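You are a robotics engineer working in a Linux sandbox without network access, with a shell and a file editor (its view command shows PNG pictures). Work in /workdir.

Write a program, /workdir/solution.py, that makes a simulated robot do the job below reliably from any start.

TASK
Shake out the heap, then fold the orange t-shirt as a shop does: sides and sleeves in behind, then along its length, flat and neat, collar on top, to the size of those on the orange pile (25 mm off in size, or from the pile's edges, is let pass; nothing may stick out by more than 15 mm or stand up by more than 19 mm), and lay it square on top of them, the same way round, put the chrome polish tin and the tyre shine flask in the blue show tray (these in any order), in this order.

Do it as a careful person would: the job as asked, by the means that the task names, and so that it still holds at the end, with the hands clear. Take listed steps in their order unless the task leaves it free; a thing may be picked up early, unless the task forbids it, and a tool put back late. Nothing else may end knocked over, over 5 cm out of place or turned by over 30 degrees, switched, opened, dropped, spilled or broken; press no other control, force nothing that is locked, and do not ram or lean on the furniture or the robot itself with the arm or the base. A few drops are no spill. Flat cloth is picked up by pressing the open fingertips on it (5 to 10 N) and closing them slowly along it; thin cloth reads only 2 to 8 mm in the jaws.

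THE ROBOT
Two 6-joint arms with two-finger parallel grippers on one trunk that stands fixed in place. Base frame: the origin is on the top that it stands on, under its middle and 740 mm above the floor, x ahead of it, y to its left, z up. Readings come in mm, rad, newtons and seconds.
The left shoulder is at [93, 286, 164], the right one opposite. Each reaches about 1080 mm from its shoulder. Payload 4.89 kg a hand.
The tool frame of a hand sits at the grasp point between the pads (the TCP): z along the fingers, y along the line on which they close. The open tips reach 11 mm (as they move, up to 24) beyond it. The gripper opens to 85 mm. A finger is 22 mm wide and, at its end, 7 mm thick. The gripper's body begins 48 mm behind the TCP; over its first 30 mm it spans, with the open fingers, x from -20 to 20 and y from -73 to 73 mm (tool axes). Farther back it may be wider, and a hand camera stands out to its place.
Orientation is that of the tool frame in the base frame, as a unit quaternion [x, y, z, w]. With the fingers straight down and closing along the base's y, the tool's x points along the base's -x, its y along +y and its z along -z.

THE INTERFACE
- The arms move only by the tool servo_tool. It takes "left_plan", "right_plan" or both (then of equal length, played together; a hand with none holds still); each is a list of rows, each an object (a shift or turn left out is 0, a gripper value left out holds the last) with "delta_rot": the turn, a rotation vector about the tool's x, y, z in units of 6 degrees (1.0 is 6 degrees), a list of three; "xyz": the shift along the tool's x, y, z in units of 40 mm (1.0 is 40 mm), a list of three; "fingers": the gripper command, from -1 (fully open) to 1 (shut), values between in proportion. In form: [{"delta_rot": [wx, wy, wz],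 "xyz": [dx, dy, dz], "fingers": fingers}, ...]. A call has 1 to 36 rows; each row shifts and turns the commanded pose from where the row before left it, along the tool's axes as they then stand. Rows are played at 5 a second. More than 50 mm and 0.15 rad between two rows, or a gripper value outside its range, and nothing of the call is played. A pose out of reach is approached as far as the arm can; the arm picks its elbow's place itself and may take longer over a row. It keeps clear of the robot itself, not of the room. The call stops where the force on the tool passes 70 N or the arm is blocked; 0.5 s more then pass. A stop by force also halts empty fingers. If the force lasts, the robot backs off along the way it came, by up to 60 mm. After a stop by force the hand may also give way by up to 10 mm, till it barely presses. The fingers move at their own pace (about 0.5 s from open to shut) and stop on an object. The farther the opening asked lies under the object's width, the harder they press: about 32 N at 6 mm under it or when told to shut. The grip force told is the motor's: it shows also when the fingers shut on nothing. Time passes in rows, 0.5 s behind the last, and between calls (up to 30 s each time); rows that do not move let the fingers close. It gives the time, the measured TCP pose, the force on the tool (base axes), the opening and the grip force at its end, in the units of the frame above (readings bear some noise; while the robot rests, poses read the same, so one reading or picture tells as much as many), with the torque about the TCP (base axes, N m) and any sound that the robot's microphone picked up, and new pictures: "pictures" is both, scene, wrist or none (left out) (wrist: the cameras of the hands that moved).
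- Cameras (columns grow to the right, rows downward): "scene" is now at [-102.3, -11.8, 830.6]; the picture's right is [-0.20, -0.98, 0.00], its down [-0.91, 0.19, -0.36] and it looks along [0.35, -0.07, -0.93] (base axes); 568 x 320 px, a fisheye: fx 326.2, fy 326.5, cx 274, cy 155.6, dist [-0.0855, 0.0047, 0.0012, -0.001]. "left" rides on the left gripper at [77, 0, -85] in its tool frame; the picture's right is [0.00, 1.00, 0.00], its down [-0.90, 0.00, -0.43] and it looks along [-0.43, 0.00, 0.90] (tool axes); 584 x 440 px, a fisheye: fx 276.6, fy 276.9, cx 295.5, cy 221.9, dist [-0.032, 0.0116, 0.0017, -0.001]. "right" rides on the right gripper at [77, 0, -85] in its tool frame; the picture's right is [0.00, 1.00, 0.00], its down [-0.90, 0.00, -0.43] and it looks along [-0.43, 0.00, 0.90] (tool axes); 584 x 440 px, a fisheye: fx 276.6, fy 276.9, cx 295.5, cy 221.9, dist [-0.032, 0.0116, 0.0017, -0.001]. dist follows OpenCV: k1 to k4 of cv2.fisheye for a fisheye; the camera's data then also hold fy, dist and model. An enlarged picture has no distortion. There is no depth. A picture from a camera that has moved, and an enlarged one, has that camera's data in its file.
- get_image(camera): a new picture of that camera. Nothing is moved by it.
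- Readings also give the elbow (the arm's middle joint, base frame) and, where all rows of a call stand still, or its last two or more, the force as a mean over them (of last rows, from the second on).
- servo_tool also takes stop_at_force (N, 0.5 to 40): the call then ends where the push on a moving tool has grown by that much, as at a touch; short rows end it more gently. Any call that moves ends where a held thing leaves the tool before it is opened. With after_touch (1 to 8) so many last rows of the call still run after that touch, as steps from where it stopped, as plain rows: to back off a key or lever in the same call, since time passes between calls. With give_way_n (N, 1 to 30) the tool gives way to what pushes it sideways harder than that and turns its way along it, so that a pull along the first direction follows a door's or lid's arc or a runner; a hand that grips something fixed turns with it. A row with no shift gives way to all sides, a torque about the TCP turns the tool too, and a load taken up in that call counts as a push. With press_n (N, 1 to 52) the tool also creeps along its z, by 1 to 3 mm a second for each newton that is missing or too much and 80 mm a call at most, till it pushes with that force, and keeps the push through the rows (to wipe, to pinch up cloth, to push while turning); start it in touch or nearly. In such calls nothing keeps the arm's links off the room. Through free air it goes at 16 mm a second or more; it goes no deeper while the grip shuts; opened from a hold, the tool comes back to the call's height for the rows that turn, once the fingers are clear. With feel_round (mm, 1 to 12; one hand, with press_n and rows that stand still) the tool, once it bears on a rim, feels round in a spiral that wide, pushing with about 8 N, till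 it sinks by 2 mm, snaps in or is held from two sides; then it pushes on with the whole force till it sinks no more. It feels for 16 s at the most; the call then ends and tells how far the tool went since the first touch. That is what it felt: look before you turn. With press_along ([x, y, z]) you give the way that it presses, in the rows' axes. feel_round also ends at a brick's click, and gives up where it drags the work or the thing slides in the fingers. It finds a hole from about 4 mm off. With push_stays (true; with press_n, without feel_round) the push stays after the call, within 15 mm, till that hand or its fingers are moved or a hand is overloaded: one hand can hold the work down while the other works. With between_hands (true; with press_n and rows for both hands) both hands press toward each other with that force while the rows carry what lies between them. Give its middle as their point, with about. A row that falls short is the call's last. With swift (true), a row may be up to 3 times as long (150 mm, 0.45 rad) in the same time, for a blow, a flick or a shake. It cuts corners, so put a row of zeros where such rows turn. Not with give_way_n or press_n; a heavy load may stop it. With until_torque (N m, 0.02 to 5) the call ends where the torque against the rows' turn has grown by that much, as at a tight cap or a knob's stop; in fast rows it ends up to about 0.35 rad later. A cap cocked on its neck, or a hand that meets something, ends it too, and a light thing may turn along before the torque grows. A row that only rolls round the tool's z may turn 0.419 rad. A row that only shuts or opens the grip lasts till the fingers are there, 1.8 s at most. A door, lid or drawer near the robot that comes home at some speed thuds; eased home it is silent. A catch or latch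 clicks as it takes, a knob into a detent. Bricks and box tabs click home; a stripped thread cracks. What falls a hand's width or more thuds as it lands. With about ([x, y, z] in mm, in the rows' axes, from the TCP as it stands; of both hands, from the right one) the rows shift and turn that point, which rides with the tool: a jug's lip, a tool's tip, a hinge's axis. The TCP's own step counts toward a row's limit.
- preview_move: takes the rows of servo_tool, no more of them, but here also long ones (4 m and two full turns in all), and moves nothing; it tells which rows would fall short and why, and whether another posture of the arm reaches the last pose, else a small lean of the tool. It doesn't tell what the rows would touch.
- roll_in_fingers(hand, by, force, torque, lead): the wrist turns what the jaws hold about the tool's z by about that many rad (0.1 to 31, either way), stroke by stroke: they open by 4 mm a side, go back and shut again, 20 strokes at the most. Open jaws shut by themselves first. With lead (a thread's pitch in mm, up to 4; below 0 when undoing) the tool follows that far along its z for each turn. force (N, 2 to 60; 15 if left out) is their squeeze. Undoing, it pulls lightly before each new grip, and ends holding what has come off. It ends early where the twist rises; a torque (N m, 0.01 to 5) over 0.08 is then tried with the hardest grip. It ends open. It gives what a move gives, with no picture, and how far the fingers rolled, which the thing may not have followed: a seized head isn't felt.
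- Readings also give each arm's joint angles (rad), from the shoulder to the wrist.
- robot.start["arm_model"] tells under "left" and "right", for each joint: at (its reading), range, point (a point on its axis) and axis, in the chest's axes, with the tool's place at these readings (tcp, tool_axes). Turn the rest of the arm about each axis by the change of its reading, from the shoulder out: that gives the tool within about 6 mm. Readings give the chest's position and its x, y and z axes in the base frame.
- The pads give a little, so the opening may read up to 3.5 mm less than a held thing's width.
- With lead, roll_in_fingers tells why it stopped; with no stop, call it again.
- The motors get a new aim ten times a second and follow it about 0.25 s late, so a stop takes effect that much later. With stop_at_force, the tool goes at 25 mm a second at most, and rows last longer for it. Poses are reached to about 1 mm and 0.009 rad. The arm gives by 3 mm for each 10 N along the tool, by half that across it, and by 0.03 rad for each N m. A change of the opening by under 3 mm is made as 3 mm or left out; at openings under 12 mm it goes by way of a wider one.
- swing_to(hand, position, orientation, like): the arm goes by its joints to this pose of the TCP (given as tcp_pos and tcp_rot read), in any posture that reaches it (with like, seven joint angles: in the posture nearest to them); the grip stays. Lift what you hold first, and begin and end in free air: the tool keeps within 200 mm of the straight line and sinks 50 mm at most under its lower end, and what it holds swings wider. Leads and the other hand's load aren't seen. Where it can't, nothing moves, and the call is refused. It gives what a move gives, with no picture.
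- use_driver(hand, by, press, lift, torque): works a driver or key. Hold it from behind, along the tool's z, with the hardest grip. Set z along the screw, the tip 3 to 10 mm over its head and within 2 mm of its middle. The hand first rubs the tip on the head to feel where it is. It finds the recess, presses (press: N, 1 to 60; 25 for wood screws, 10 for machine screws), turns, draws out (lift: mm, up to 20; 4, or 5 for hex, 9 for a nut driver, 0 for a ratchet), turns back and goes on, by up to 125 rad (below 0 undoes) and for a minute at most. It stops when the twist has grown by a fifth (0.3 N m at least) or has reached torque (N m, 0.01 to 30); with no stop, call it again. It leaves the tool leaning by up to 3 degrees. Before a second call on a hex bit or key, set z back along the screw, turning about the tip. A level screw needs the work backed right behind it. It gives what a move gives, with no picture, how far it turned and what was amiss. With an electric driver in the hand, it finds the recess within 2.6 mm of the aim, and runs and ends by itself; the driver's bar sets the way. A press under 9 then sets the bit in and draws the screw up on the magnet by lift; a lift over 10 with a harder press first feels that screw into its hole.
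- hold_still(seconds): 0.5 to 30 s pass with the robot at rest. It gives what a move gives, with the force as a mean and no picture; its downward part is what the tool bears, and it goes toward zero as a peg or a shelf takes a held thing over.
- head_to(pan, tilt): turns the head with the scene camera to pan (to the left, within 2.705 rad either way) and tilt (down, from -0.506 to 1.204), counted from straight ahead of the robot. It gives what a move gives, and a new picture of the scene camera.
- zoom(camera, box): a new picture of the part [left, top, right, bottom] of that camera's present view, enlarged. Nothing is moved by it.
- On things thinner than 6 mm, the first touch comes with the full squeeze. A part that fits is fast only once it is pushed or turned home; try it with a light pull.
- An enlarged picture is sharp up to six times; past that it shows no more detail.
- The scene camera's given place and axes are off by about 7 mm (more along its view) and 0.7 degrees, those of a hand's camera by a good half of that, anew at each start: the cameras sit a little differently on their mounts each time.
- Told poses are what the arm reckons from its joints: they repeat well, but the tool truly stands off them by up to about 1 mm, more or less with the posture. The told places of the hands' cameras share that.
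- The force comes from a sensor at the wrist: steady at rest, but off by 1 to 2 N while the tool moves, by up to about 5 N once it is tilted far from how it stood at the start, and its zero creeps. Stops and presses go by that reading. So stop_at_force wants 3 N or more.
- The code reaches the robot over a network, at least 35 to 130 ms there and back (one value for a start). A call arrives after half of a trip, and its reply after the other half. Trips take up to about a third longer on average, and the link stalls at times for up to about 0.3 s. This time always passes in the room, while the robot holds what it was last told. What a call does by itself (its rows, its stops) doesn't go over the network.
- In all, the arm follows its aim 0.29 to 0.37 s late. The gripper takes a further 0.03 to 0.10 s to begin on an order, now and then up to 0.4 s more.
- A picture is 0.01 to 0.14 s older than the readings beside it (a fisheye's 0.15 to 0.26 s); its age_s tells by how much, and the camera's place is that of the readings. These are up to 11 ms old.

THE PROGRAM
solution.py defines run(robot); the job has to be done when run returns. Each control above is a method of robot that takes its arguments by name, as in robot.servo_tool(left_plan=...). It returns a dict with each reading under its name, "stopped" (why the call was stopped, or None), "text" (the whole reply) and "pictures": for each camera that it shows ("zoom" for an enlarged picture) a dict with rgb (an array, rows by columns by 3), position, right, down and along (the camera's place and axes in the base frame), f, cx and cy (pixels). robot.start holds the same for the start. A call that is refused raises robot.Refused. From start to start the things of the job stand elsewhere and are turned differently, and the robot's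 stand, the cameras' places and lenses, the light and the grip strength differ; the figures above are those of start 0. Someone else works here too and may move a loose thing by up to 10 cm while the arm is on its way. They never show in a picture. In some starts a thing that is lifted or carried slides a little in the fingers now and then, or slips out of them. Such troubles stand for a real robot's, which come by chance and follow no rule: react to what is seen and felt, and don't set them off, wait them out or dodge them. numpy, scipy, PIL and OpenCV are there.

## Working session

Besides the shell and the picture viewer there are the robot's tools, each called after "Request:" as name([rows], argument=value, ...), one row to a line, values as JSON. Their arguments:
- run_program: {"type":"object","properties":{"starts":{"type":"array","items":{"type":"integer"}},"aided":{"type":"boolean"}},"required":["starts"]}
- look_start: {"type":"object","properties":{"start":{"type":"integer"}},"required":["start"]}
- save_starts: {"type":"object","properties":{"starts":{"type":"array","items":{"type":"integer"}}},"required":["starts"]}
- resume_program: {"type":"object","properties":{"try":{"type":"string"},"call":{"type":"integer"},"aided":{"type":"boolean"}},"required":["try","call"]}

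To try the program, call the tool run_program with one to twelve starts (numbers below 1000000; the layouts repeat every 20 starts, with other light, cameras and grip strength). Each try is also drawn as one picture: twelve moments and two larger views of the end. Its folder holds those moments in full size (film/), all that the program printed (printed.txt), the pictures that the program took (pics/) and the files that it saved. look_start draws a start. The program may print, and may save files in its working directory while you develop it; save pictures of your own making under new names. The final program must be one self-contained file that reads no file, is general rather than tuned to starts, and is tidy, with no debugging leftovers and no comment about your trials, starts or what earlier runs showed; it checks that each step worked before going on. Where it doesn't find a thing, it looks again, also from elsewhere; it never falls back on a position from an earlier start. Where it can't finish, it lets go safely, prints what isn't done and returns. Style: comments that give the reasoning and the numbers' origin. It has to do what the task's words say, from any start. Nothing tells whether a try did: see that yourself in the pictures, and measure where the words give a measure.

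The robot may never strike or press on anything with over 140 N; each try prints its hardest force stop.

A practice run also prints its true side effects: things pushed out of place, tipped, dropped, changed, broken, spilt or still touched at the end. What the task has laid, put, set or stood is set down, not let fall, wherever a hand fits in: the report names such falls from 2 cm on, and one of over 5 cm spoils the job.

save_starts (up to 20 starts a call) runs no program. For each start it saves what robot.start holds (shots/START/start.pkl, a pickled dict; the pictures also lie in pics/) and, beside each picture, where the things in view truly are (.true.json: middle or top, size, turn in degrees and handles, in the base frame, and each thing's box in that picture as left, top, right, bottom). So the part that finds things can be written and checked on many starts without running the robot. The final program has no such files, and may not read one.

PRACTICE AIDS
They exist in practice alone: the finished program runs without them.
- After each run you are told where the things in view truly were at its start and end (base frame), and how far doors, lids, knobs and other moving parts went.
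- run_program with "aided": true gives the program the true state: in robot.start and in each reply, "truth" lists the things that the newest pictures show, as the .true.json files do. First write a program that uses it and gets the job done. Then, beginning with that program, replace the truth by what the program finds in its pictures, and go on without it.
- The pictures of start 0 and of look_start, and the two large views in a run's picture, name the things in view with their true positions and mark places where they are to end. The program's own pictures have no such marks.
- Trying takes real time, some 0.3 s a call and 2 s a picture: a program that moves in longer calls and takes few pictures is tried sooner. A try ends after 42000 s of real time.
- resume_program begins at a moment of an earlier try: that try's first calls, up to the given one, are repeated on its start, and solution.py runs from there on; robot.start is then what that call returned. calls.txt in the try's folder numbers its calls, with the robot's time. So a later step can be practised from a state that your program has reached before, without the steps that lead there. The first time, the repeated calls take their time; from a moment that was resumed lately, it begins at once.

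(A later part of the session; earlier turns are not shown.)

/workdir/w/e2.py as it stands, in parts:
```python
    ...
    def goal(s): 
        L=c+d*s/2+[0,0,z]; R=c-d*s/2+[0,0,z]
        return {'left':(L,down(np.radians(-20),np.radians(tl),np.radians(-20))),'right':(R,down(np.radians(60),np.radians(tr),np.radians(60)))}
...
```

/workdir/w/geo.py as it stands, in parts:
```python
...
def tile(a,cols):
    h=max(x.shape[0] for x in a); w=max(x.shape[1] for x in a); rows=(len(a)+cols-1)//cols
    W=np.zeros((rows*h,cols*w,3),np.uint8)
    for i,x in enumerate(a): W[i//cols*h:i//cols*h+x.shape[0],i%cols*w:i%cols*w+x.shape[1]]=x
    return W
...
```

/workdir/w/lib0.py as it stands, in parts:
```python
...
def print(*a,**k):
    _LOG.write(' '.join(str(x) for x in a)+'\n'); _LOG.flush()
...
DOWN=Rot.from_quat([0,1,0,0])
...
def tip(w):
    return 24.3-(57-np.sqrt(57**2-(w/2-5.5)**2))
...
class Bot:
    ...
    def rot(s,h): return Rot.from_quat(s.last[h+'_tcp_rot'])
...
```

View /workdir/w/t.png

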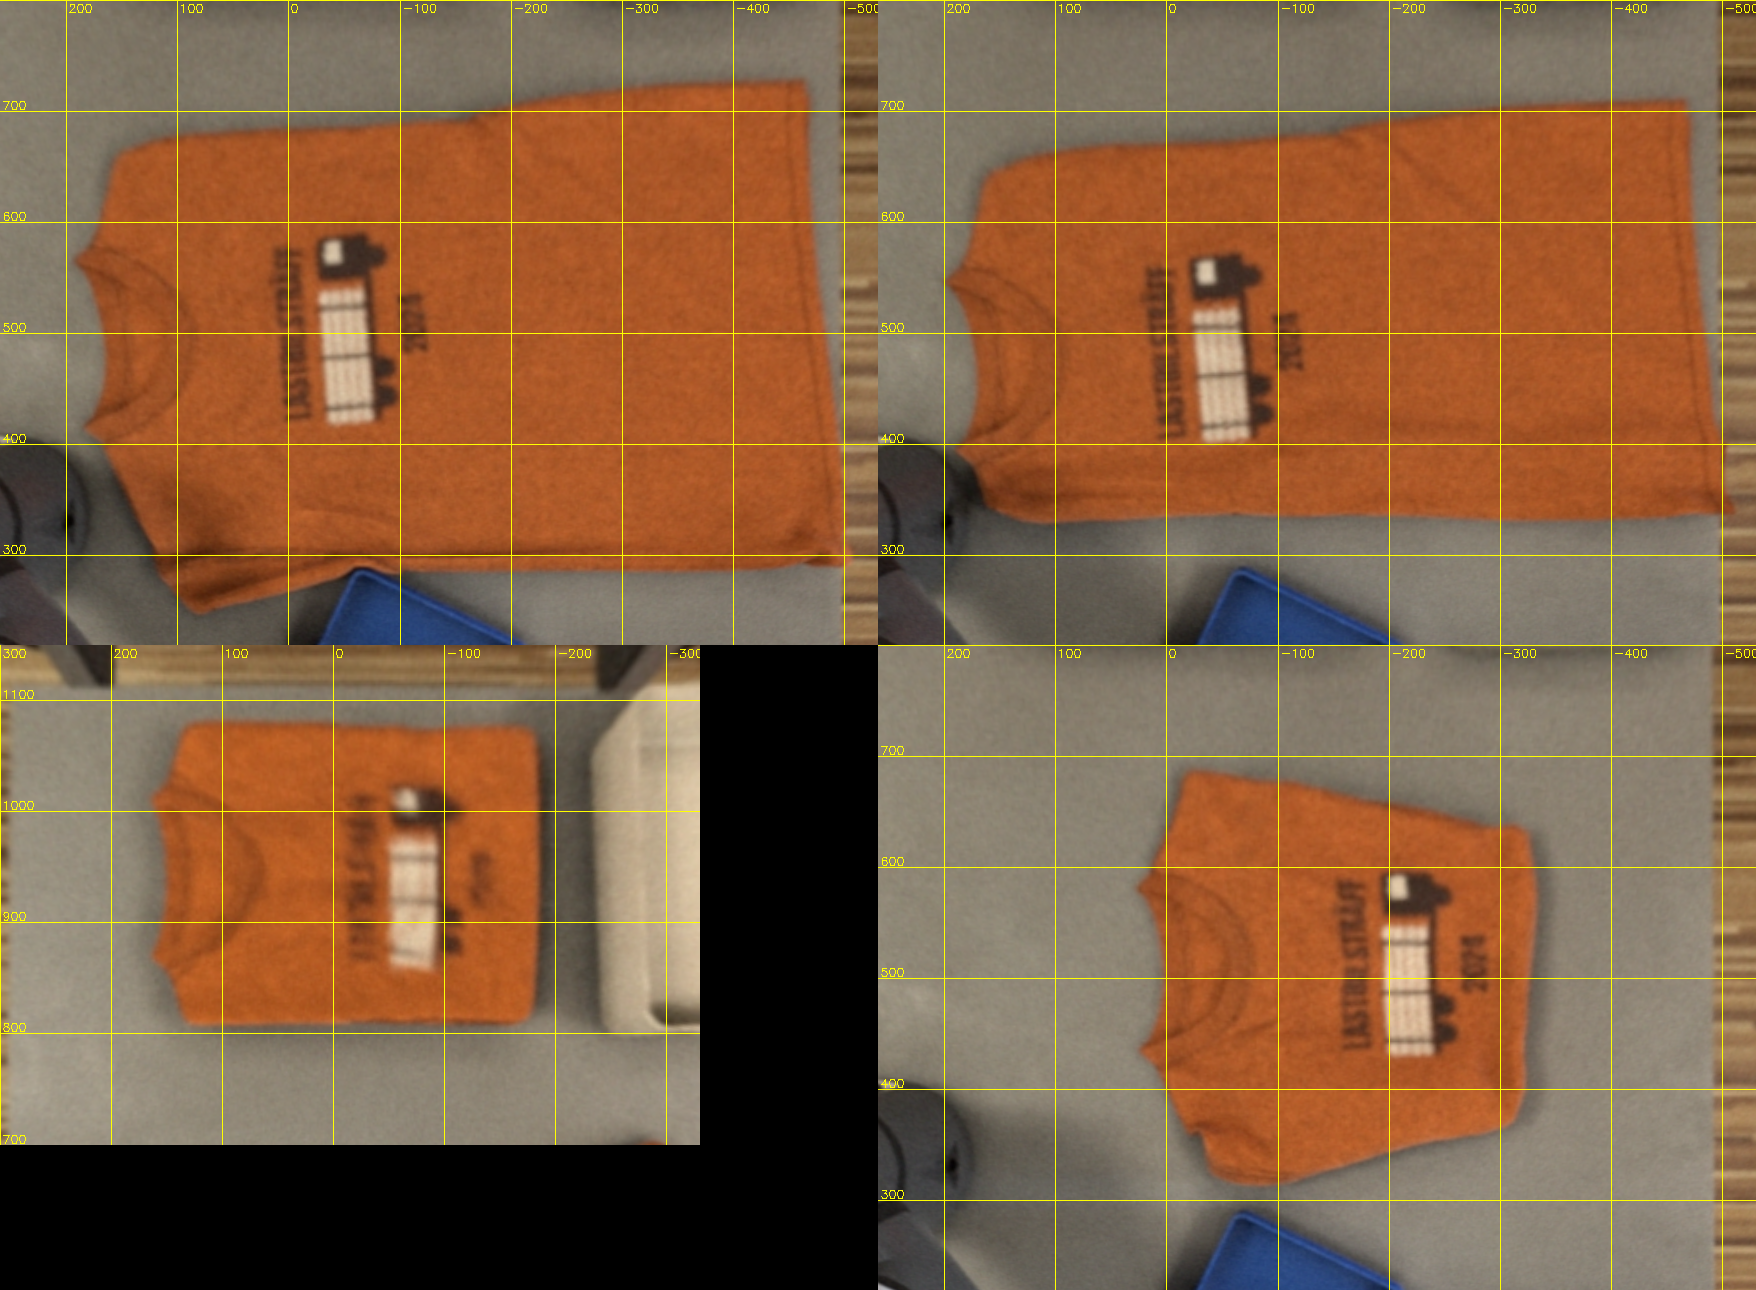

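```bash
mkdir -p /workdir/sim; cd /workdir/sim; cat > cl.py <<'E'
import numpy as np, mujoco, cv2, time
from scipy.spatial import Delaunay
HALF=[(229,0),(229,415),(291,395),(352,515),(85,650),(75,665),(40,648)]
POLY=np.array(HALF+[(0,645)]+[(-x,y) for x,y in HALF[::-1]],np.float32)
def mesh(h=22):
    B=[]
    for a,b in zip(POLY,np.roll(POLY,-1,0)):
        n=max(1,int(round(np.linalg.norm(b-a)/h))); B+=[a+(b-a)*i/n for i in range(n)]
    I=[(x,y) for x in np.arange(-20,21)*h for y in np.arange(1,40)*h if cv2.pointPolygonTest(POLY,(float(x),float(y)),True)>0.55*h]
    P=np.vstack([B,I]).astype(float); rs=np.random.RandomState(0)
    T=Delaunay(P+rs.randn(*P.shape)*0.01).simplices
    ar=lambda t:abs(np.cross(P[t[1]]-P[t[0]],P[t[2]]-P[t[0]]))/2
    T=np.array([t for t in T if cv2.pointPolygonTest(POLY,tuple(map(float,P[t].mean(0))),True)>1 and ar(t)>10])
    return P,T
class Sim:
    def __init__(s,h=22,young=3e4,thick=0.002,dt=0.002,mu=0.6,pile=None,rad=0.0015):
        s.P,s.T=mesh(h); n=len(s.P)
        pts=' '.join('%f %f %f'%(x/1e3,y/1e3,rad) for x,y in s.P); el=' '.join(map(str,s.T.ravel()))
        pl='' if pile is None else '<geom type="box" pos="%f %f 0.0195" size="0.14 0.18 0.0195" friction="%f"/>'%(pile[0]/1e3,pile[1]/1e3,mu)
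        xml=f'''<mujoco><option timestep="{dt}" solver="CG" iterations="40" tolerance="1e-6" integrator="implicitfast" viscosity="0" jacobian="sparse"/><size memory="300M"/>
        <worldbody><geom type="plane" size="2 2 .1" friction="{mu}"/>{pl}
        <flexcomp name="c" type="direct" dim="2" point="{pts}" element="{el}" radius="{rad}" mass="0.13">
        <elasticity young="{young}" poisson="0" thickness="{thick}" elastic2d="bend"/><edge equality="true" damping="0.0" solref="0.006 1"/>
        <contact selfcollide="auto" condim="3" friction="{mu}" solref="0.006 1" solimp="0.95 0.99 0.001" internal="false"/></flexcomp></worldbody></mujoco>'''
        s.m=mujoco.MjModel.from_xml_string(xml); s.d=mujoco.MjData(s.m); s.m.dof_damping[:]=0.13/n*2.0
        s.x0=np.c_[s.P/1e3,np.full(n,rad)]; s.n=n; s.m0=s.m.dof_armature.copy()
    def X(s): return (s.x0+s.d.qpos.reshape(-1,3))*1e3
    def set(s,X): s.d.qpos[:]=(X/1e3-s.x0).ravel(); s.d.qvel[:]=0
    def step(s,t):
        for _ in range(int(t/s.m.opt.timestep)): mujoco.mj_step(s.m,s.d)
if __name__=='__main__':
    s=Sim(); print(s.n,len(s.T)); X=s.X(); r=10
    for sg in (1,-1):
        e=sg*X[:,0]-130; m=e>0; a=np.minimum(e/r,np.pi); rest=np.maximum(e-np.pi*r,0)
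        X[m,0]=(sg*(130+r*np.sin(a)-rest))[m]; X[m,2]=(2+r-r*np.cos(a)+(sg>0)*5*np.minimum(1,rest/50))[m]
    s.set(X)
    for i in range(4):
        t=time.time(); s.step(0.1); print(time.time()-t,s.d.ncon,s.X()[:,2].max(),np.ptp(s.X()[:,0]))
E
timeout 200 python3 cl.py 2>&1 | tail
```

```text
/workdir/sim/cl.py:12: DeprecationWarning: Arrays of 2-dimensional vectors are deprecated. Use arrays of 3-dimensional vectors instead. (deprecated in NumPy 2.0)
  ar=lambda t:abs(np.cross(P[t[1]]-P[t[0]],P[t[2]]-P[t[0]]))/2
693 1269
0.20838284492492676 100 21.17793761197752 278.1042884301129
0.31810688972473145 100 21.481062466404456 274.06799830877765
0.2767057418823242 100 22.0122214727477 278.73603117359113
0.2968158721923828 100 21.23697929999093 292.88849634538076
```

```bash
cd /workdir/sim; cat > cl.py <<'E'
"""Rough own cloth model (mm, s, unit vertex mass) to screen fold paths."""
import numpy as np, cv2, time, scipy.sparse as sp, pickle
from scipy.spatial import Delaunay, cKDTree
from scipy.spatial.transform import Rotation as Rot
G=9810.
HALF=[(229,0),(229,415),(291,395),(352,515),(85,650),(75,665),(40,648)]
POLY=np.array(HALF+[(0,645)]+[(-x,y) for x,y in HALF[::-1]],np.float32)
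def mesh(h):
    B=[]
    for a,b in zip(POLY,np.roll(POLY,-1,0)):
        n=max(1,int(round(np.linalg.norm(b-a)/h))); B+=[a+(b-a)*i/n for i in range(n)]
    I=[(x,y+(i%2)*h/2) for i,x in enumerate(np.arange(-30,31)*h*0.866) for y in np.arange(0,50)*h]
    I=[p for p in I if cv2.pointPolygonTest(POLY,(float(p[0]),float(p[1])),True)>0.55*h]
    P=np.vstack([B,I]).astype(float); rs=np.random.RandomState(0)
    T=Delaunay(P+rs.randn(*P.shape)*0.01).simplices
    def ar(t): a,b=P[t[1]]-P[t[0]],P[t[2]]-P[t[0]]; return abs(a[0]*b[1]-a[1]*b[0])/2
    return P,np.array([t for t in T if cv2.pointPolygonTest(POLY,tuple(map(float,P[t].mean(0))),True)>1 and ar(t)>10])
def dot(a,b): return np.einsum('ij,ij->i',a,b)
def cross(a,b): return np.stack([a[:,1]*b[:,2]-a[:,2]*b[:,1],a[:,2]*b[:,0]-a[:,0]*b[:,2],a[:,0]*b[:,1]-a[:,1]*b[:,0]],1)
class Sim:
    def __init__(s,h=17,c=16,mu=0.6,muc=0.5,th=3.5,k=6e5,dt=6e-4):
        s.P,s.T=P,T=mesh(h); n=s.n=len(P); s.h=h; s.mu,s.muc,s.th,s.k,s.dt=mu,muc,th,k,dt
        E={}
        for t in T:
            for i in range(3): E.setdefault(tuple(sorted((t[i],t[(i+1)%3]))),[]).append(t[(i+2)%3])
        e=np.array(list(E)); s.e=e; m=len(e); s.L=np.linalg.norm(P[e[:,0]]-P[e[:,1]],axis=1)
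        s.D=sp.csr_matrix((np.r_[np.ones(m),-np.ones(m)],(np.r_[np.arange(m),np.arange(m)],np.r_[e[:,0],e[:,1]])),(m,n)); s.Dt=s.D.T.tocsr()
        def cot(o,a,b): a,b=P[a]-P[o],P[b]-P[o]; return a@b/abs(a[0]*b[1]-a[1]*b[0])
        rows=[];cols=[];vals=[];r=0
        for (a,b),o in E.items():
            if len(o)<2: continue
            c1,c2,c3,c4=cot(a,b,o[0]),cot(a,b,o[1]),cot(b,a,o[0]),cot(b,a,o[1])
            l2=((P[a]-P[b])**2).sum(); A=l2/2*(1/(c1+c3)+1/(c2+c4))
            K=np.array([c3+c4,c1+c2,-c1-c3,-c2-c4])*np.sqrt(1/A)
            rows+=[r]*4; cols+=[a,b,o[0],o[1]]; vals+=list(K); r+=1
        K=sp.csr_matrix((vals,(rows,cols)),(r,n)); area=cv2.contourArea(POLY)/n
        s.Q=(K.T@K).tocsr()*(G/area*c**3)
        s.X=np.c_[P,np.full(n,1.5)]; s.V=np.zeros((n,3)); s.boxes=[]; s.grips={}; s.t=0; s.shots=[]
        s.cen=P[T].mean(1); s.age=99; s.sgn={}
    def broad(s):
        X=s.X; C=X[s.T].mean(1); M=cKDTree(X).sparse_distance_matrix(cKDTree(C),s.h*0.62+s.th+6,output_type='ndarray')
        i,j=M['i'],M['j']; ok=((s.P[i]-s.cen[j])**2).sum(1)>(1.9*s.h)**2; i,j=i[ok],j[ok]
        t=s.T[j]; a=X[t[:,0]]; e1=X[t[:,1]]-a; e2=X[t[:,2]]-a; N=cross(e1,e2); A=np.sqrt(dot(N,N))+1e-9; N/=A[:,None]; d=X[i]-a
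        w1=dot(cross(d,e2),N)/A; w2=dot(cross(e1,d),N)/A; W=np.stack([1-w1-w2,w1,w2],1); h=dot(d,N)
        ok=(W.min(1)>-0.2)&(np.abs(h)<s.th+7); i,j,t,N,W,h=i[ok],j[ok],t[ok],N[ok],W[ok],h[ok]
        W=np.maximum(W,0); W/=W.sum(1)[:,None]; key=i*10000+j; sg=np.sign(h)
        if len(s.sgn) and len(s.sgn[0]):
            k0,s0=s.sgn; p=np.clip(np.searchsorted(k0,key),0,len(k0)-1); old=(k0[p]==key)&(np.abs(h)<s.th*0.7); sg=np.where(old,s0[p],sg)
        o=np.argsort(key); s.sgn=(key[o],sg[o]); s.N=N*sg[:,None]; m=len(i); r=np.arange(m)
        s.C=sp.csr_matrix((np.r_[np.ones(m),-W.T.ravel()],(np.tile(r,4),np.r_[i,t.T.ravel()])),(m,s.n)); s.Ct=s.C.T.tocsr(); s.age=0
    def sub(s):
        X,V,dt=s.X,s.V,s.dt
        if s.age>=8: s.broad()
        s.age+=1
        d=s.D@X; l=np.sqrt(dot(d,d)); d/=l[:,None]
        F=-(s.Dt@(d*(s.k*(l-s.L)+120*dot(s.D@V,d))[:,None]))-s.Q@(X+0.0005*V); F[:,2]-=G; F-=3.0*V
        if s.C.shape[0]:
            pen=s.th-dot(s.C@X,s.N); rv=s.C@V; vn=dot(rv,s.N); fn=np.where(pen>0,np.maximum(0,3e4*pen-40*vn),0)
            vt=rv-vn[:,None]*s.N; sp_=np.sqrt(dot(vt,vt))+1e-9
            F+=s.Ct@(s.N*fn[:,None]-vt*(np.minimum(s.muc*fn/sp_,220))[:,None])
        V+=F*dt
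        z=X[:,2]+V[:,2]*dt; floor=np.full(s.n,1.5); 
        for (x0,x1,y0,y1,top) in s.boxes:
            g=np.stack([X[:,0]-x0,x1-X[:,0],X[:,1]-y0,y1-X[:,1]],1); k=g.argmin(1); ins=g.min(1)
            on=(ins>0)&(X[:,2]>top-3); floor[on]=top+1.5
            side=(ins>0)&~on; 
            if side.any():
                nn=np.array([[-1,0,0],[1,0,0],[0,-1,0],[0,1,0.]])[k[side]]; X[side]+=nn*ins[side,None]; V[side]-=nn*np.minimum(0,dot(V[side],nn))[:,None]
        J=np.maximum(0,floor-z)/dt; V[:,2]+=np.minimum(J,300+np.maximum(0,-V[:,2])); vt=np.hypot(V[:,0],V[:,1])+1e-9
        V[:,:2]*=np.maximum(0,1-s.mu*J/vt)[:,None]
        for g in s.grips.values(): V[g['i']]=(g['goal']-X[g['i']])/dt
        X+=V*dt; s.t+=dt
    def wait(s,t):
        for g in s.grips.values(): g['goal']=s.X[g['i']].copy()
        for _ in range(int(t/s.dt)): s.sub()
    def pinch(s,spec,w=45,top_only=False):
        """spec: name -> (xy, closing direction angle). Folds what lies between the tips up into a ridge."""
        for h,(p,a) in spec.items():
            y=np.array([np.cos(a),np.sin(a),0]); x=np.array([-y[1],y[0],0]); p=np.array([p[0],p[1],0.]); d=s.X-p
            i=np.where((np.abs(d@x)<12)&(np.abs(d@y)<w/2))[0]; z0=s.X[i,2].min(); b=d[i]@y; dz=np.minimum(s.X[i,2]-z0,12); p[2]=z0
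            tgt=p+np.outer(d[i]@x,x)+np.outer(np.sign(b)*np.minimum(np.abs(b),2+dz*0.8),y); tgt[:,2]=z0+dz+(w/2-np.abs(b))*0.9
            s.grips[h]=dict(i=i,a=s.X[i].copy(),b=tgt,p=p,R=Rot.identity(),loc=tgt-p)
        n=int(0.4/s.dt)
        for k in range(1,n+1):
            for g in s.grips.values():
                if 'a' in g: g['goal']=g['a']+(g['b']-g['a'])*k/n
            s.sub()
        for g in s.grips.values(): g.pop('a',None)
    def clamp(s,spec,r=14):
        for h,p in spec.items():
            i=np.where(np.abs(s.X[:,:2]-p[:2]).max(1)<r)[0]; p=np.array([p[0],p[1],s.X[i,2].min()])
            s.grips[h]=dict(i=i,p=p,R=Rot.identity(),loc=s.X[i]-p,goal=s.X[i].copy())
    def move(s,goal,speed=240,rot=None):
        p0={h:s.grips[h]['p'].copy() for h in goal}; R0={h:s.grips[h]['R'] for h in goal}
        n=max(1,int(max(max(np.linalg.norm(np.array(goal[h])-p0[h]) for h in goal)/speed,0.15)/s.dt)); A={}
        for h in goal:
            g=s.grips[h]; R1=R0[h] if rot is None else (rot[h] if isinstance(rot,dict) else rot); w=(R1*R0[h].inv()).as_rotvec()
            A[h]=(Rot.from_rotvec(np.outer(np.arange(1,n+1)/n,w))*R0[h]).as_matrix(); g['R']=R1
        for k in range(n):
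            for h in goal:
                g=s.grips[h]; g['p']=p0[h]+(np.array(goal[h])-p0[h])*(k+1)/n; g['goal']=g['p']+g['loc']@A[h][k].T
            s.sub()
    def release(s,t=0.7): s.grips={}; s.wait(t)
    def at(s,x,y): return s.X[np.argmin(((s.P-[x,y])**2).sum(1))]
    def save(s,f): pickle.dump((s.X,s.V,s.sgn),open(f,'wb'))
    def load(s,f): s.X,s.V,s.sgn=pickle.load(open(f,'rb')); s.age=99; s.grips={}
    def draw(s,text='',az=0,el=90,c=None,sc=0.55,size=(400,400)):
        az,el=np.radians([az,el]); f=np.array([-np.sin(az)*np.cos(el),np.cos(az)*np.cos(el),-np.sin(el)]); r=np.array([np.cos(az),np.sin(az),0]); d=np.cross(f,r)
        c=(s.X.max(0)+s.X.min(0))/2 if c is None else np.array(c,float); im=np.full((size[1],size[0],3),150,np.uint8)
        pr=lambda X:(np.stack([(X-c)@r*sc+size[0]/2,(X-c)@d*sc+size[1]/2],-1)*16).astype(np.int32)
        for (x0,x1,y0,y1,top) in s.boxes: cv2.polylines(im,[pr(np.array([[x0,y0,top],[x1,y0,top],[x1,y1,top],[x0,y1,top]],float))],True,(0,0,0),1,cv2.LINE_AA,4)
        Q=pr(s.X); t=s.X[s.T]; N=cross(t[:,1]-t[:,0],t[:,2]-t[:,0]); N/=np.linalg.norm(N,axis=1)[:,None]
        a,b=s.P[s.T[:,1]]-s.P[s.T[:,0]],s.P[s.T[:,2]]-s.P[s.T[:,0]]; N*=np.sign(a[:,0]*b[:,1]-a[:,1]*b[:,0])[:,None]; Lt=-f+0.6*r-0.5*d; Lt/=np.linalg.norm(Lt)
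        for j in np.argsort(-(t.mean(1)@f)):
            front=N[j]@f<0; col=np.array([40,120,250] if front else [230,150,60.])
            if abs(s.cen[j,0])>229: col=col*[1,1.5,1]
            cv2.fillConvexPoly(im,Q[s.T[j]],tuple(map(float,np.clip(col*(0.3+0.7*abs(N[j]@Lt)),0,255))),8,4)
        for g in s.grips.values(): cv2.circle(im,tuple(map(int,pr(g['p'])//16)),4,(0,0,0),-1)
        cv2.putText(im,text,(4,14),0,0.45,(0,0,0),1); s.shots.append(im)
    def info(s):
        e=np.ptp(s.X,axis=0); return '%dx%d top %d mean %d'%(e[0],e[1],s.X[:,2].max(),s.X[:,2].mean())
def sheet(a,cols,f='/workdir/w/t.png'):
    h,w=a[0].shape[:2]; W=np.zeros(((len(a)+cols-1)//cols*h,cols*w,3),np.uint8)
    for i,x in enumerate(a): W[i//cols*h:i//cols*h+h,i%cols*w:i%cols*w+w]=x
    cv2.imwrite(f,W)
E
cat > t1.py <<'E'
from cl import *
s=Sim(); print(s.n); t=time.time()
def tuck(sg,xf):
    L=s.at(sg*xf,615)[:2]; R=s.at(sg*xf,15)[:2]; L[0]=R[0]=(L[0]+R[0])/2
    s.pinch({'L':(L,0),'R':(R,0)},40); o=np.array([sg,0,0.]); Z=np.array([0,0,1.]); L=s.grips['L']['p']+[0,5,0]; R=s.grips['R']['p']-[0,5,0]
    two=lambda t,z:{'L':L+o*t+z*Z,'R':R+o*t+z*Z}
    s.move(two(-30,45)); s.move(two(-190,225)); s.draw('up',az=90*sg,el=25); s.move(two(-20,30)); s.move(two(30,4)); s.release(); s.draw(s.info()); s.draw('below',el=-90)
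tuck(-1,140); print(time.time()-t,s.t); tuck(1,135); s.save('strip.pkl'); print(time.time()-t,s.t)
sheet(s.shots,3)
E
OMP_NUM_THREADS=1 timeout 500 python3 t1.py
```

```text
1290
5.315228462219238 3.6407999999997407
12.210581302642822 7.281600000001768
```

View /workdir/w/t.png

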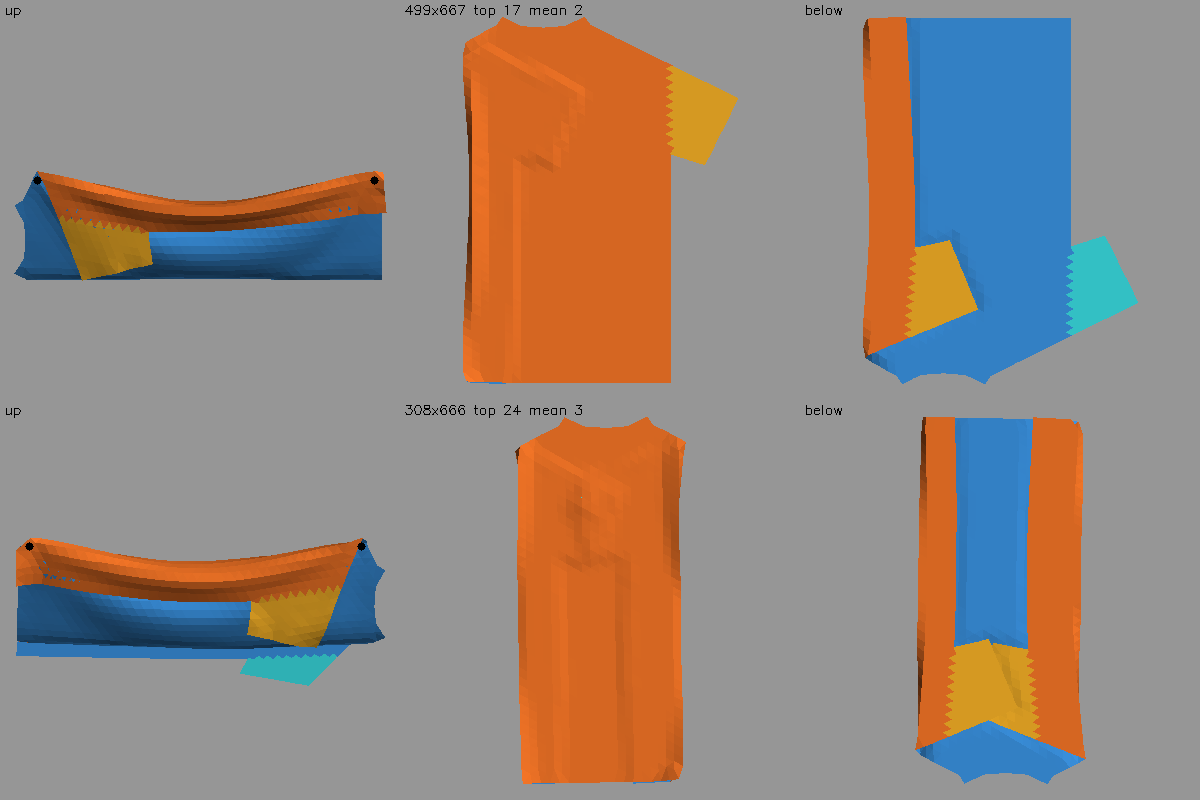

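```bash
cd /workdir/sim; cat > ops.py <<'E'
from cl import *
Z=np.array([0,0,1.]); X=np.array([1.,0,0]); Y=np.array([0,1.,0])
def tuck(s,sg,xf,w=40,H=225,over=30):
    L=s.at(sg*xf,612)[:2].copy(); R=s.at(sg*xf,15)[:2].copy(); L[0]=R[0]=s.at(0,300)[0]+sg*xf
    s.pinch({'L':(L,0),'R':(R,0)},w); o=sg*X; L=s.grips['L']['p']+5*Y; R=s.grips['R']['p']-5*Y
    two=lambda t,z:{'L':L+o*t+z*Z,'R':R+o*t+z*Z}
    s.move(two(-30,45)); s.move(two(-(H-35),H)); s.move(two(-20,30)); s.move(two(over,4)); s.release()
def edges(s,y):
    m=np.abs(s.X[:,1]-y)<12; return s.X[m,0].min(),s.X[m,0].max()
E
cat > t2.py <<'E'
from ops import *
import sys
c=float(sys.argv[1]); s=Sim(c=c)
tuck(s,-1,130); tuck(s,1,130); s.save('strip%d.pkl'%c); s.draw(s.info())
for H,back in((280,190),(420,300)):
    s.load('strip%d.pkl'%c); y=s.X[:,1].max()-361; a,b=edges(s,y)
    s.pinch({'L':((b-16,y),np.pi/2),'R':((a+16,y),np.pi/2)},50); L=s.grips['L']['p']+3*X; R=s.grips['R']['p']-3*X
    two=lambda t,z:{'L':L+t*Y+z*Z,'R':R+t*Y+z*Z}
    s.move(two(30,60)); s.move(two(back*0.7,H*0.75)); s.move(two(back,H)); s.wait(0.5); s.draw('up',az=40,el=15)
    s.move(two(back-H+30,30)); s.move(two(back-H-20,8)); s.release(); s.draw(s.info()); s.draw('below',el=-90); s.save('pack%d_%d.pkl'%(c,H))
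pickle.dump(s.shots,open('sh%d.pkl'%c,'wb'))
E
export OMP_NUM_THREADS=1; time (python3 t2.py 17 & python3 t2.py 24; wait); python3 -c "
from cl import *
sheet([cv2.resize(x,(280,280),interpolation=cv2.INTER_AREA) for c in (17,24) for x in pickle.load(open('sh%d.pkl'%c,'rb'))],7)"
```

```text
real	0m36.289s
user	1m9.332s
sys	0m1.064s
```

View /workdir/w/t.png

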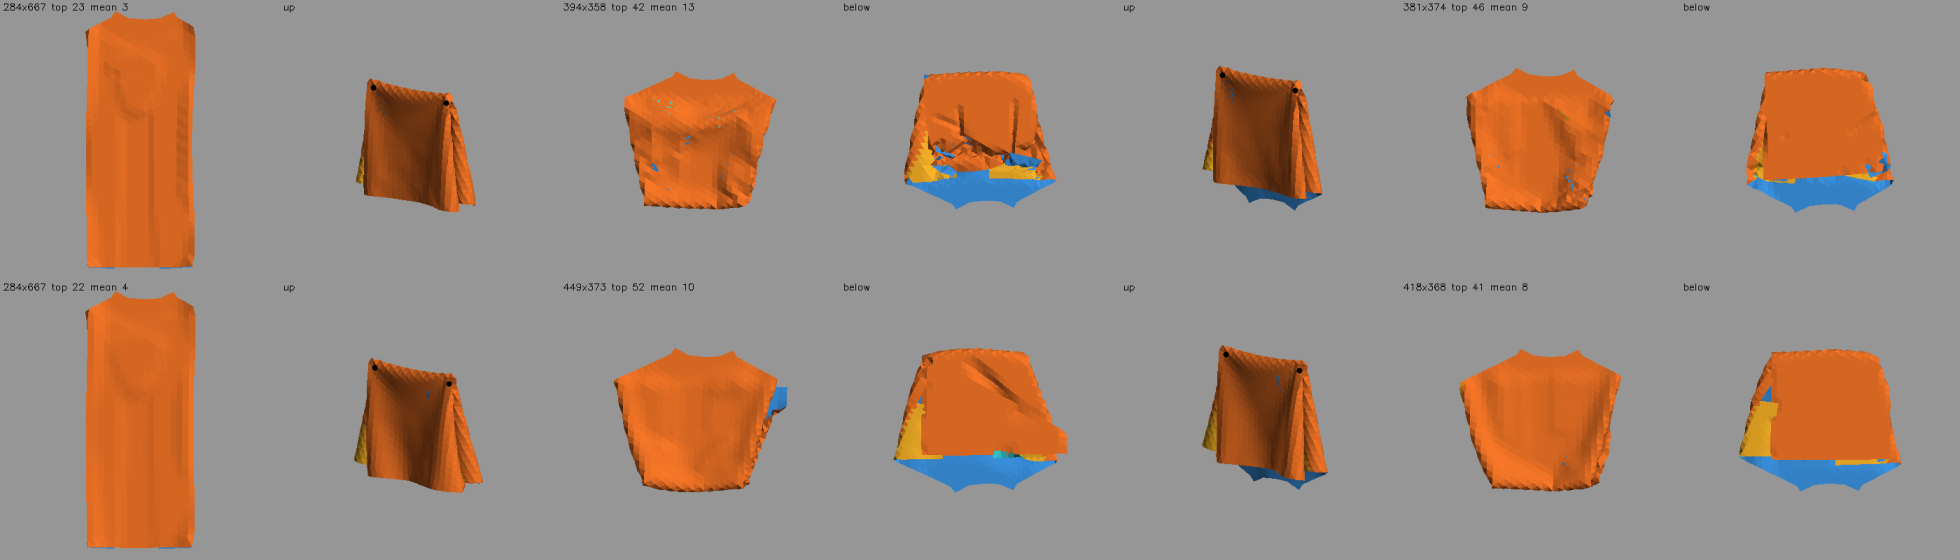

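```bash
cd /workdir/sim; cat > t3.py <<'E'
from ops import *
import sys
c=float(sys.argv[1]); s=Sim(c=c)
for H in (680,590):
    s.load('strip%d.pkl'%c); y=s.X[:,1].max()-65; a,b=edges(s,y); y0=s.X[:,1].min()
    s.pinch({'L':((b-16,y),0),'R':((a+16,y),0)},60); L=s.grips['L']['p']+3*X; R=s.grips['R']['p']-3*X; L[1]=R[1]=y0
    two=lambda t,z:{'L':L+t*Y+z*Z,'R':R+t*Y+z*Z}
    for t,z in((570,120),(420,380),(200,550),(0,H)): s.move(two(t,z),350)
    s.wait(1); s.draw('up',az=140,el=15,sc=0.5); s.draw('below',el=-90)
    for t,z in((-30,580),(-300,310),(-270,295),(-140,230),(-40,120),(0,30),(10,10)): s.move(two(t,z))
    s.release(); s.draw(s.info()); s.draw('below',el=-90); s.save('shop%d_%d.pkl'%(c,H))
pickle.dump(s.shots,open('sh%d.pkl'%c,'wb'))
E
export OMP_NUM_THREADS=1; time (python3 t3.py 17 & python3 t3.py 24; wait); python3 -c "
from cl import *
sheet([cv2.resize(x,(240,240),interpolation=cv2.INTER_AREA) for c in (17,24) for x in pickle.load(open('sh%d.pkl'%c,'rb'))],8)"
```

```text
real	0m30.561s
user	0m57.118s
sys	0m0.355s
```

View /workdir/w/t.png

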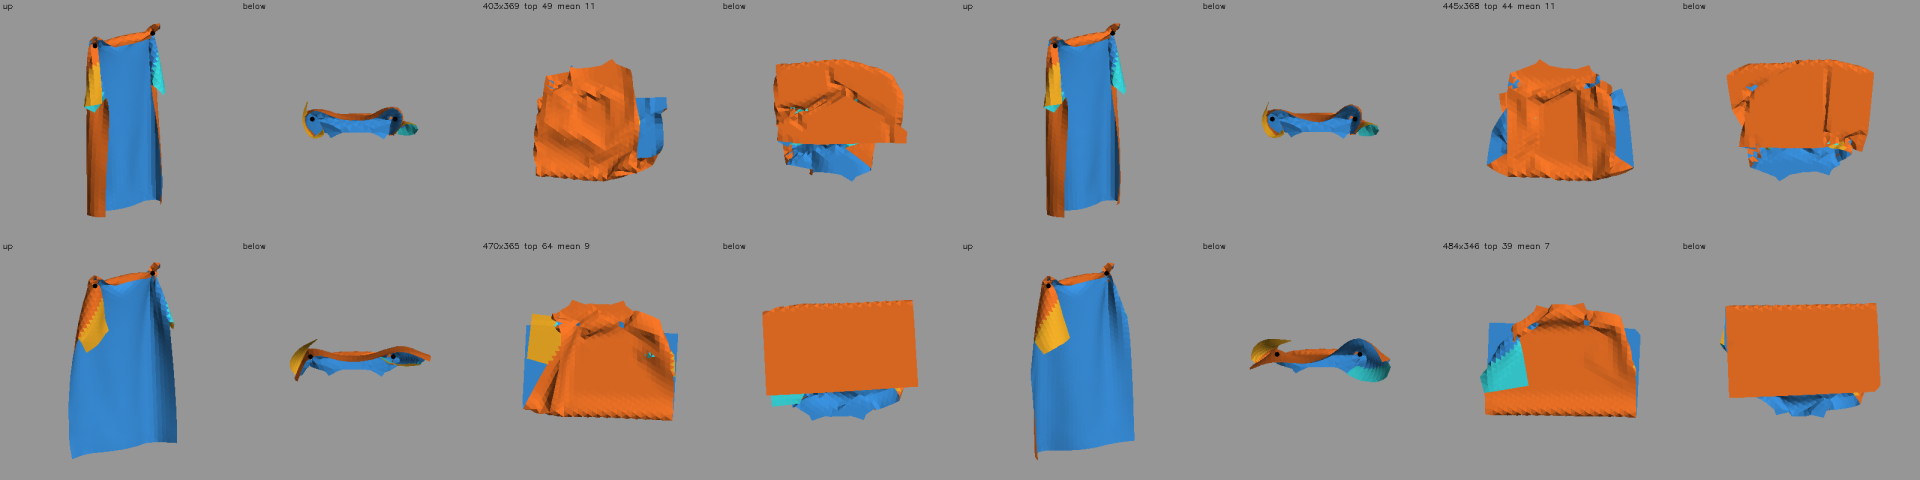

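```bash
cd /workdir/sim
cat >> ops.py <<'E'
def arc(s,a,b,hf=0.42,n=8,speed=240,zend=6,rot=None):
    """a,b: hand->point; half-ellipse"""
    for i in range(1,n+1):
        t=np.pi*i/n
        s.move({h:a[h]+(b[h]-a[h])*(1-np.cos(t))/2+Z*(np.sin(t)*hf*np.linalg.norm(b[h]-a[h])+zend*i/n) for h in a},speed)
def side_over(s,sg,xf=139,loop=22):
    x0=s.at(0,300)[0]; tip=s.at(sg*335,505).copy(); hem=s.at(sg*215,14).copy()
    s.pinch({'L':(tip[:2],0),'R':(hem[:2],0)},40); a={h:s.grips[h]['p'].copy() for h in 'LR'}
    b={h:np.array([x0+sg*(2*xf+loop)-(a[h][0]-x0),a[h][1],a[h][2]]) for h in a}
    arc(s,a,b,zend=10); s.release()
E
cat > t4.py <<'E'
from ops import *
import sys
c=float(sys.argv[1]); s=Sim(c=c)
# modelled with the drawn (orange) side as the back
side_over(s,-1,128); s.draw(s.info()); side_over(s,1,128); s.draw(s.info()); s.save('dstrip%d.pkl'%c)
a,b=edges(s,15); s.pinch({'L':((b-18,16),0),'R':((a+18,16),0)},56); A={h:s.grips[h]['p'].copy() for h in 'LR'}
A['L']=A['L']+3*X; A['R']=A['R']-3*X
B={h:np.array([A[h][0],667-72-16,A[h][2]]) for h in A}
arc(s,A,B,hf=0.38,zend=14); s.release(); s.draw(s.info()); s.draw('side',az=90,el=10); s.save('hemover%d.pkl'%c)
s.load('dstrip%d.pkl'%c); y=667-65; a,b=edges(s,y); s.pinch({'L':((b-18,y),0),'R':((a+18,y),0)},56); A={h:s.grips[h]['p'].copy() for h in 'LR'}
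A['L']=A['L']+3*X; A['R']=A['R']-3*X
B={h:np.array([A[h][0],-72+65,A[h][2]]) for h in A}
arc(s,A,B,hf=0.38,zend=14); s.release(); s.draw(s.info()); s.draw('side',az=90,el=10); s.draw('below',el=-90); s.save('topover%d.pkl'%c)
pickle.dump(s.shots,open('sh%d.pkl'%c,'wb'))
E
cat > sh.py <<'E'
import sys
from cl import *
a=[pickle.load(open('sh%s.pkl'%c,'rb')) for c in sys.argv[1:]]; n=max(len(x) for x in a); w=min(400,1900//n)
sheet([cv2.resize(x,(w,w),interpolation=cv2.INTER_AREA) for r in a for x in r+[r[0]*0]*(n-len(r))],n)
E
export OMP_NUM_THREADS=1; time (python3 t4.py 17 & python3 t4.py 22; wait); python3 sh.py 17 22
```

```text
real	0m31.803s
user	1m2.020s
sys	0m0.605s
```

View /workdir/w/t.png

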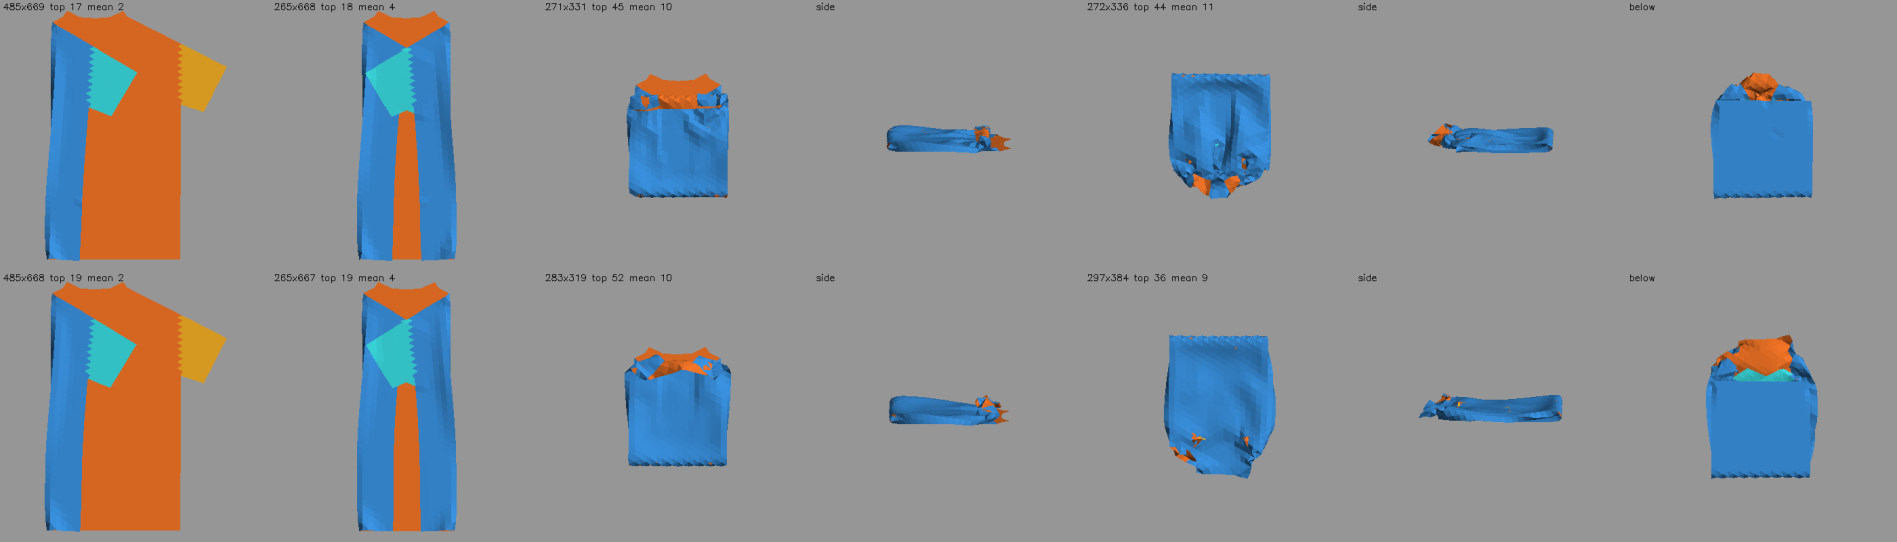

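```bash
cd /workdir/sim; cat >> ops.py <<'E'
def press(s,spec,layers,r=(13,13),z0=0,depth=99):
    """press a patch flat and clamp it"""
    top=z0+1.5+(layers-1)*s.th+1; n=int(0.35/s.dt)
    for k in range(n):
        for p in spec.values():
            m=(np.abs(s.X[:,0]-p[0])<r[0]+4)&(np.abs(s.X[:,1]-p[1])<r[1]+4); c=top+max(0,40*(1-k/n*1.3))
            z=s.X[:,2]+s.V[:,2]*s.dt; o=m&(z>c); s.V[o,2]=np.maximum((c-s.X[o,2])/s.dt,-250); s.V[o,:2]*=0.5
        s.sub()
    for h,p in spec.items():
        i=np.where((np.abs(s.X[:,0]-p[0])<r[0])&(np.abs(s.X[:,1]-p[1])<r[1]))[0]; q=np.array([p[0],p[1],z0+1.5])
        s.grips[h]=dict(i=i,p=q,R=Rot.identity(),loc=s.X[i]-q,goal=s.X[i].copy())
    return {h:s.grips[h]['p'].copy() for h in spec}
def rx(d): return Rot.from_euler('x',d,degrees=True)
def ry(d): return Rot.from_euler('y',d,degrees=True)
E
cat > t5.py <<'E'
from ops import *
import sys
c=float(sys.argv[1]); s=Sim(c=c)
for H in (130,200):
    s.load('strip%d.pkl'%c); y=s.X[:,1].max()-355; a,b=edges(s,y); y0=s.X[:,1].min()
    A=press(s,{'L':(b-18,y),'R':(a+18,y)},2); L=A['L']+3*X; R=A['R']-3*X
    two=lambda t,z:{'L':L+t*Y+z*Z,'R':R+t*Y+z*Z}
    s.move(two(30,H)); he=s.X[:,1].min()-y; s.move(two(he-100,H)); s.draw('up',az=60,el=20); s.move(two(he-330,H*0.5)); s.move(two(he-380,14)); s.release(); s.draw(s.info()+' %d'%he); s.draw('below',el=-90); s.save('roll%d_%d.pkl'%(c,H))
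s.load('strip%d.pkl'%c); y=s.X[:,1].max()-355; a,b=edges(s,y)
A=press(s,{'L':(b-65,y),'R':(a+65,y)},2); L=A['L']+2*X; R=A['R']-2*X
two=lambda t,z:{'L':L+t*Y+z*Z,'R':R+t*Y+z*Z}
s.move(two(30,60)); s.move(two(200,300)); s.move(two(300,420)); s.wait(0.8); s.draw('up',az=40,el=15)
s.move(two(-90,30)); s.move(two(-140,12)); s.release(); s.draw(s.info()); s.draw('below',el=-90)
pickle.dump(s.shots,open('sh%d.pkl'%c,'wb'))
E
export OMP_NUM_THREADS=1; time (python3 t5.py 17 & python3 t5.py 24; wait); python3 sh.py 17 24
```

```text
real	0m34.753s
user	1m7.622s
sys	0m0.188s
```

View /workdir/w/t.png

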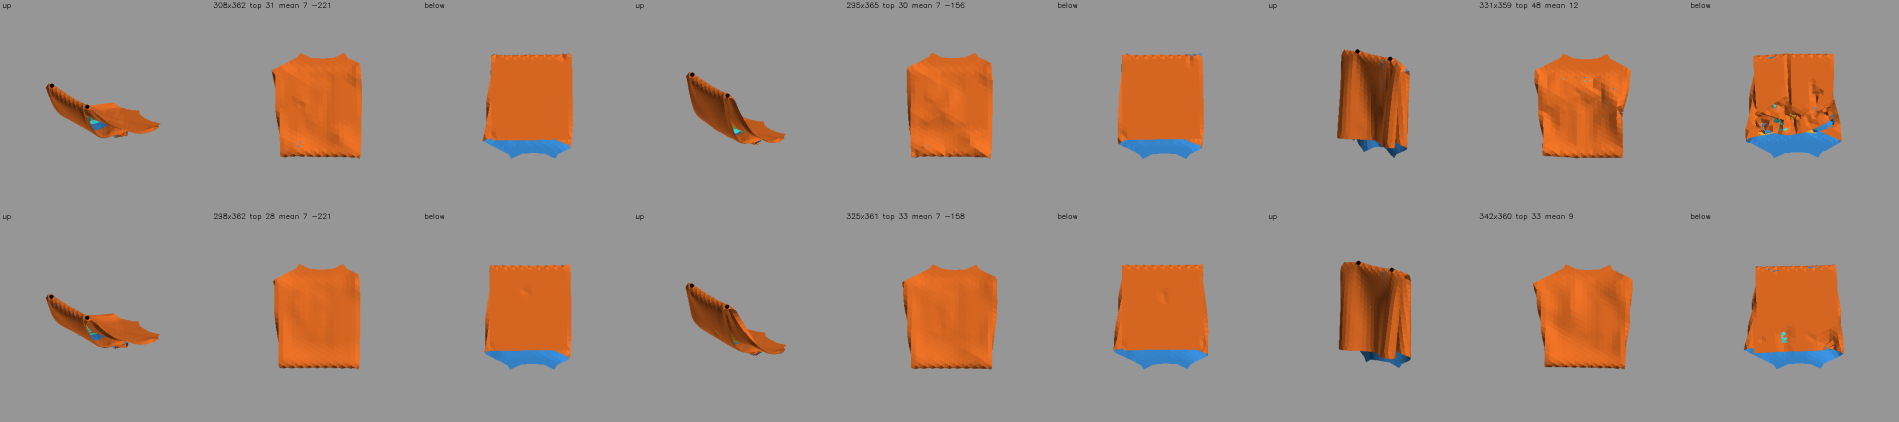

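```bash
cd /workdir/sim
cat > t6.py <<'E'
from ops import *
import sys
c=float(sys.argv[1]); s=Sim(c=c)
for ang,back in ((80,100),(45,100),(80,120)):
    s.boxes=[]; s.load('roll%d_130.pkl'%c); y=s.X[:,1].max()-back; a,b=edges(s,y); y0=s.X[:,1].min(); xm=(a+b)/2
    s.boxes=[(xm+320-140,xm+320+140,y0+200,y0+560,39)]
    A=press(s,{'L':(b-20,y),'R':(a+20,y)},4); L=A['L']; R=A['R']
    two=lambda x,t,z,n=0:{'L':L+(x-n)*X+t*Y+z*Z,'R':R+(x+n)*X+t*Y+z*Z}
    s.move(two(0,0,22,10),60,rot={'L':ry(-ang),'R':ry(ang)})
    s.move(two(0,-40,150,6)); s.move(two(0,-170,330,4)); s.move(two(320,-75,340,4)); s.wait(0.6); s.draw('up',az=130,el=15)
    s.move(two(320,-60,290,4)); s.move(two(320,100,130,4)); s.move(two(320,200,62,8)); s.draw('down',az=130,el=25); s.release(1); s.draw(s.info())
pickle.dump(s.shots,open('sh%d.pkl'%c,'wb'))
E
export OMP_NUM_THREADS=1; time (python3 t6.py 17 & python3 t6.py 24; wait); python3 sh.py 17 24
```

```text
real	1m9.489s
user	2m16.672s
sys	0m0.263s
```

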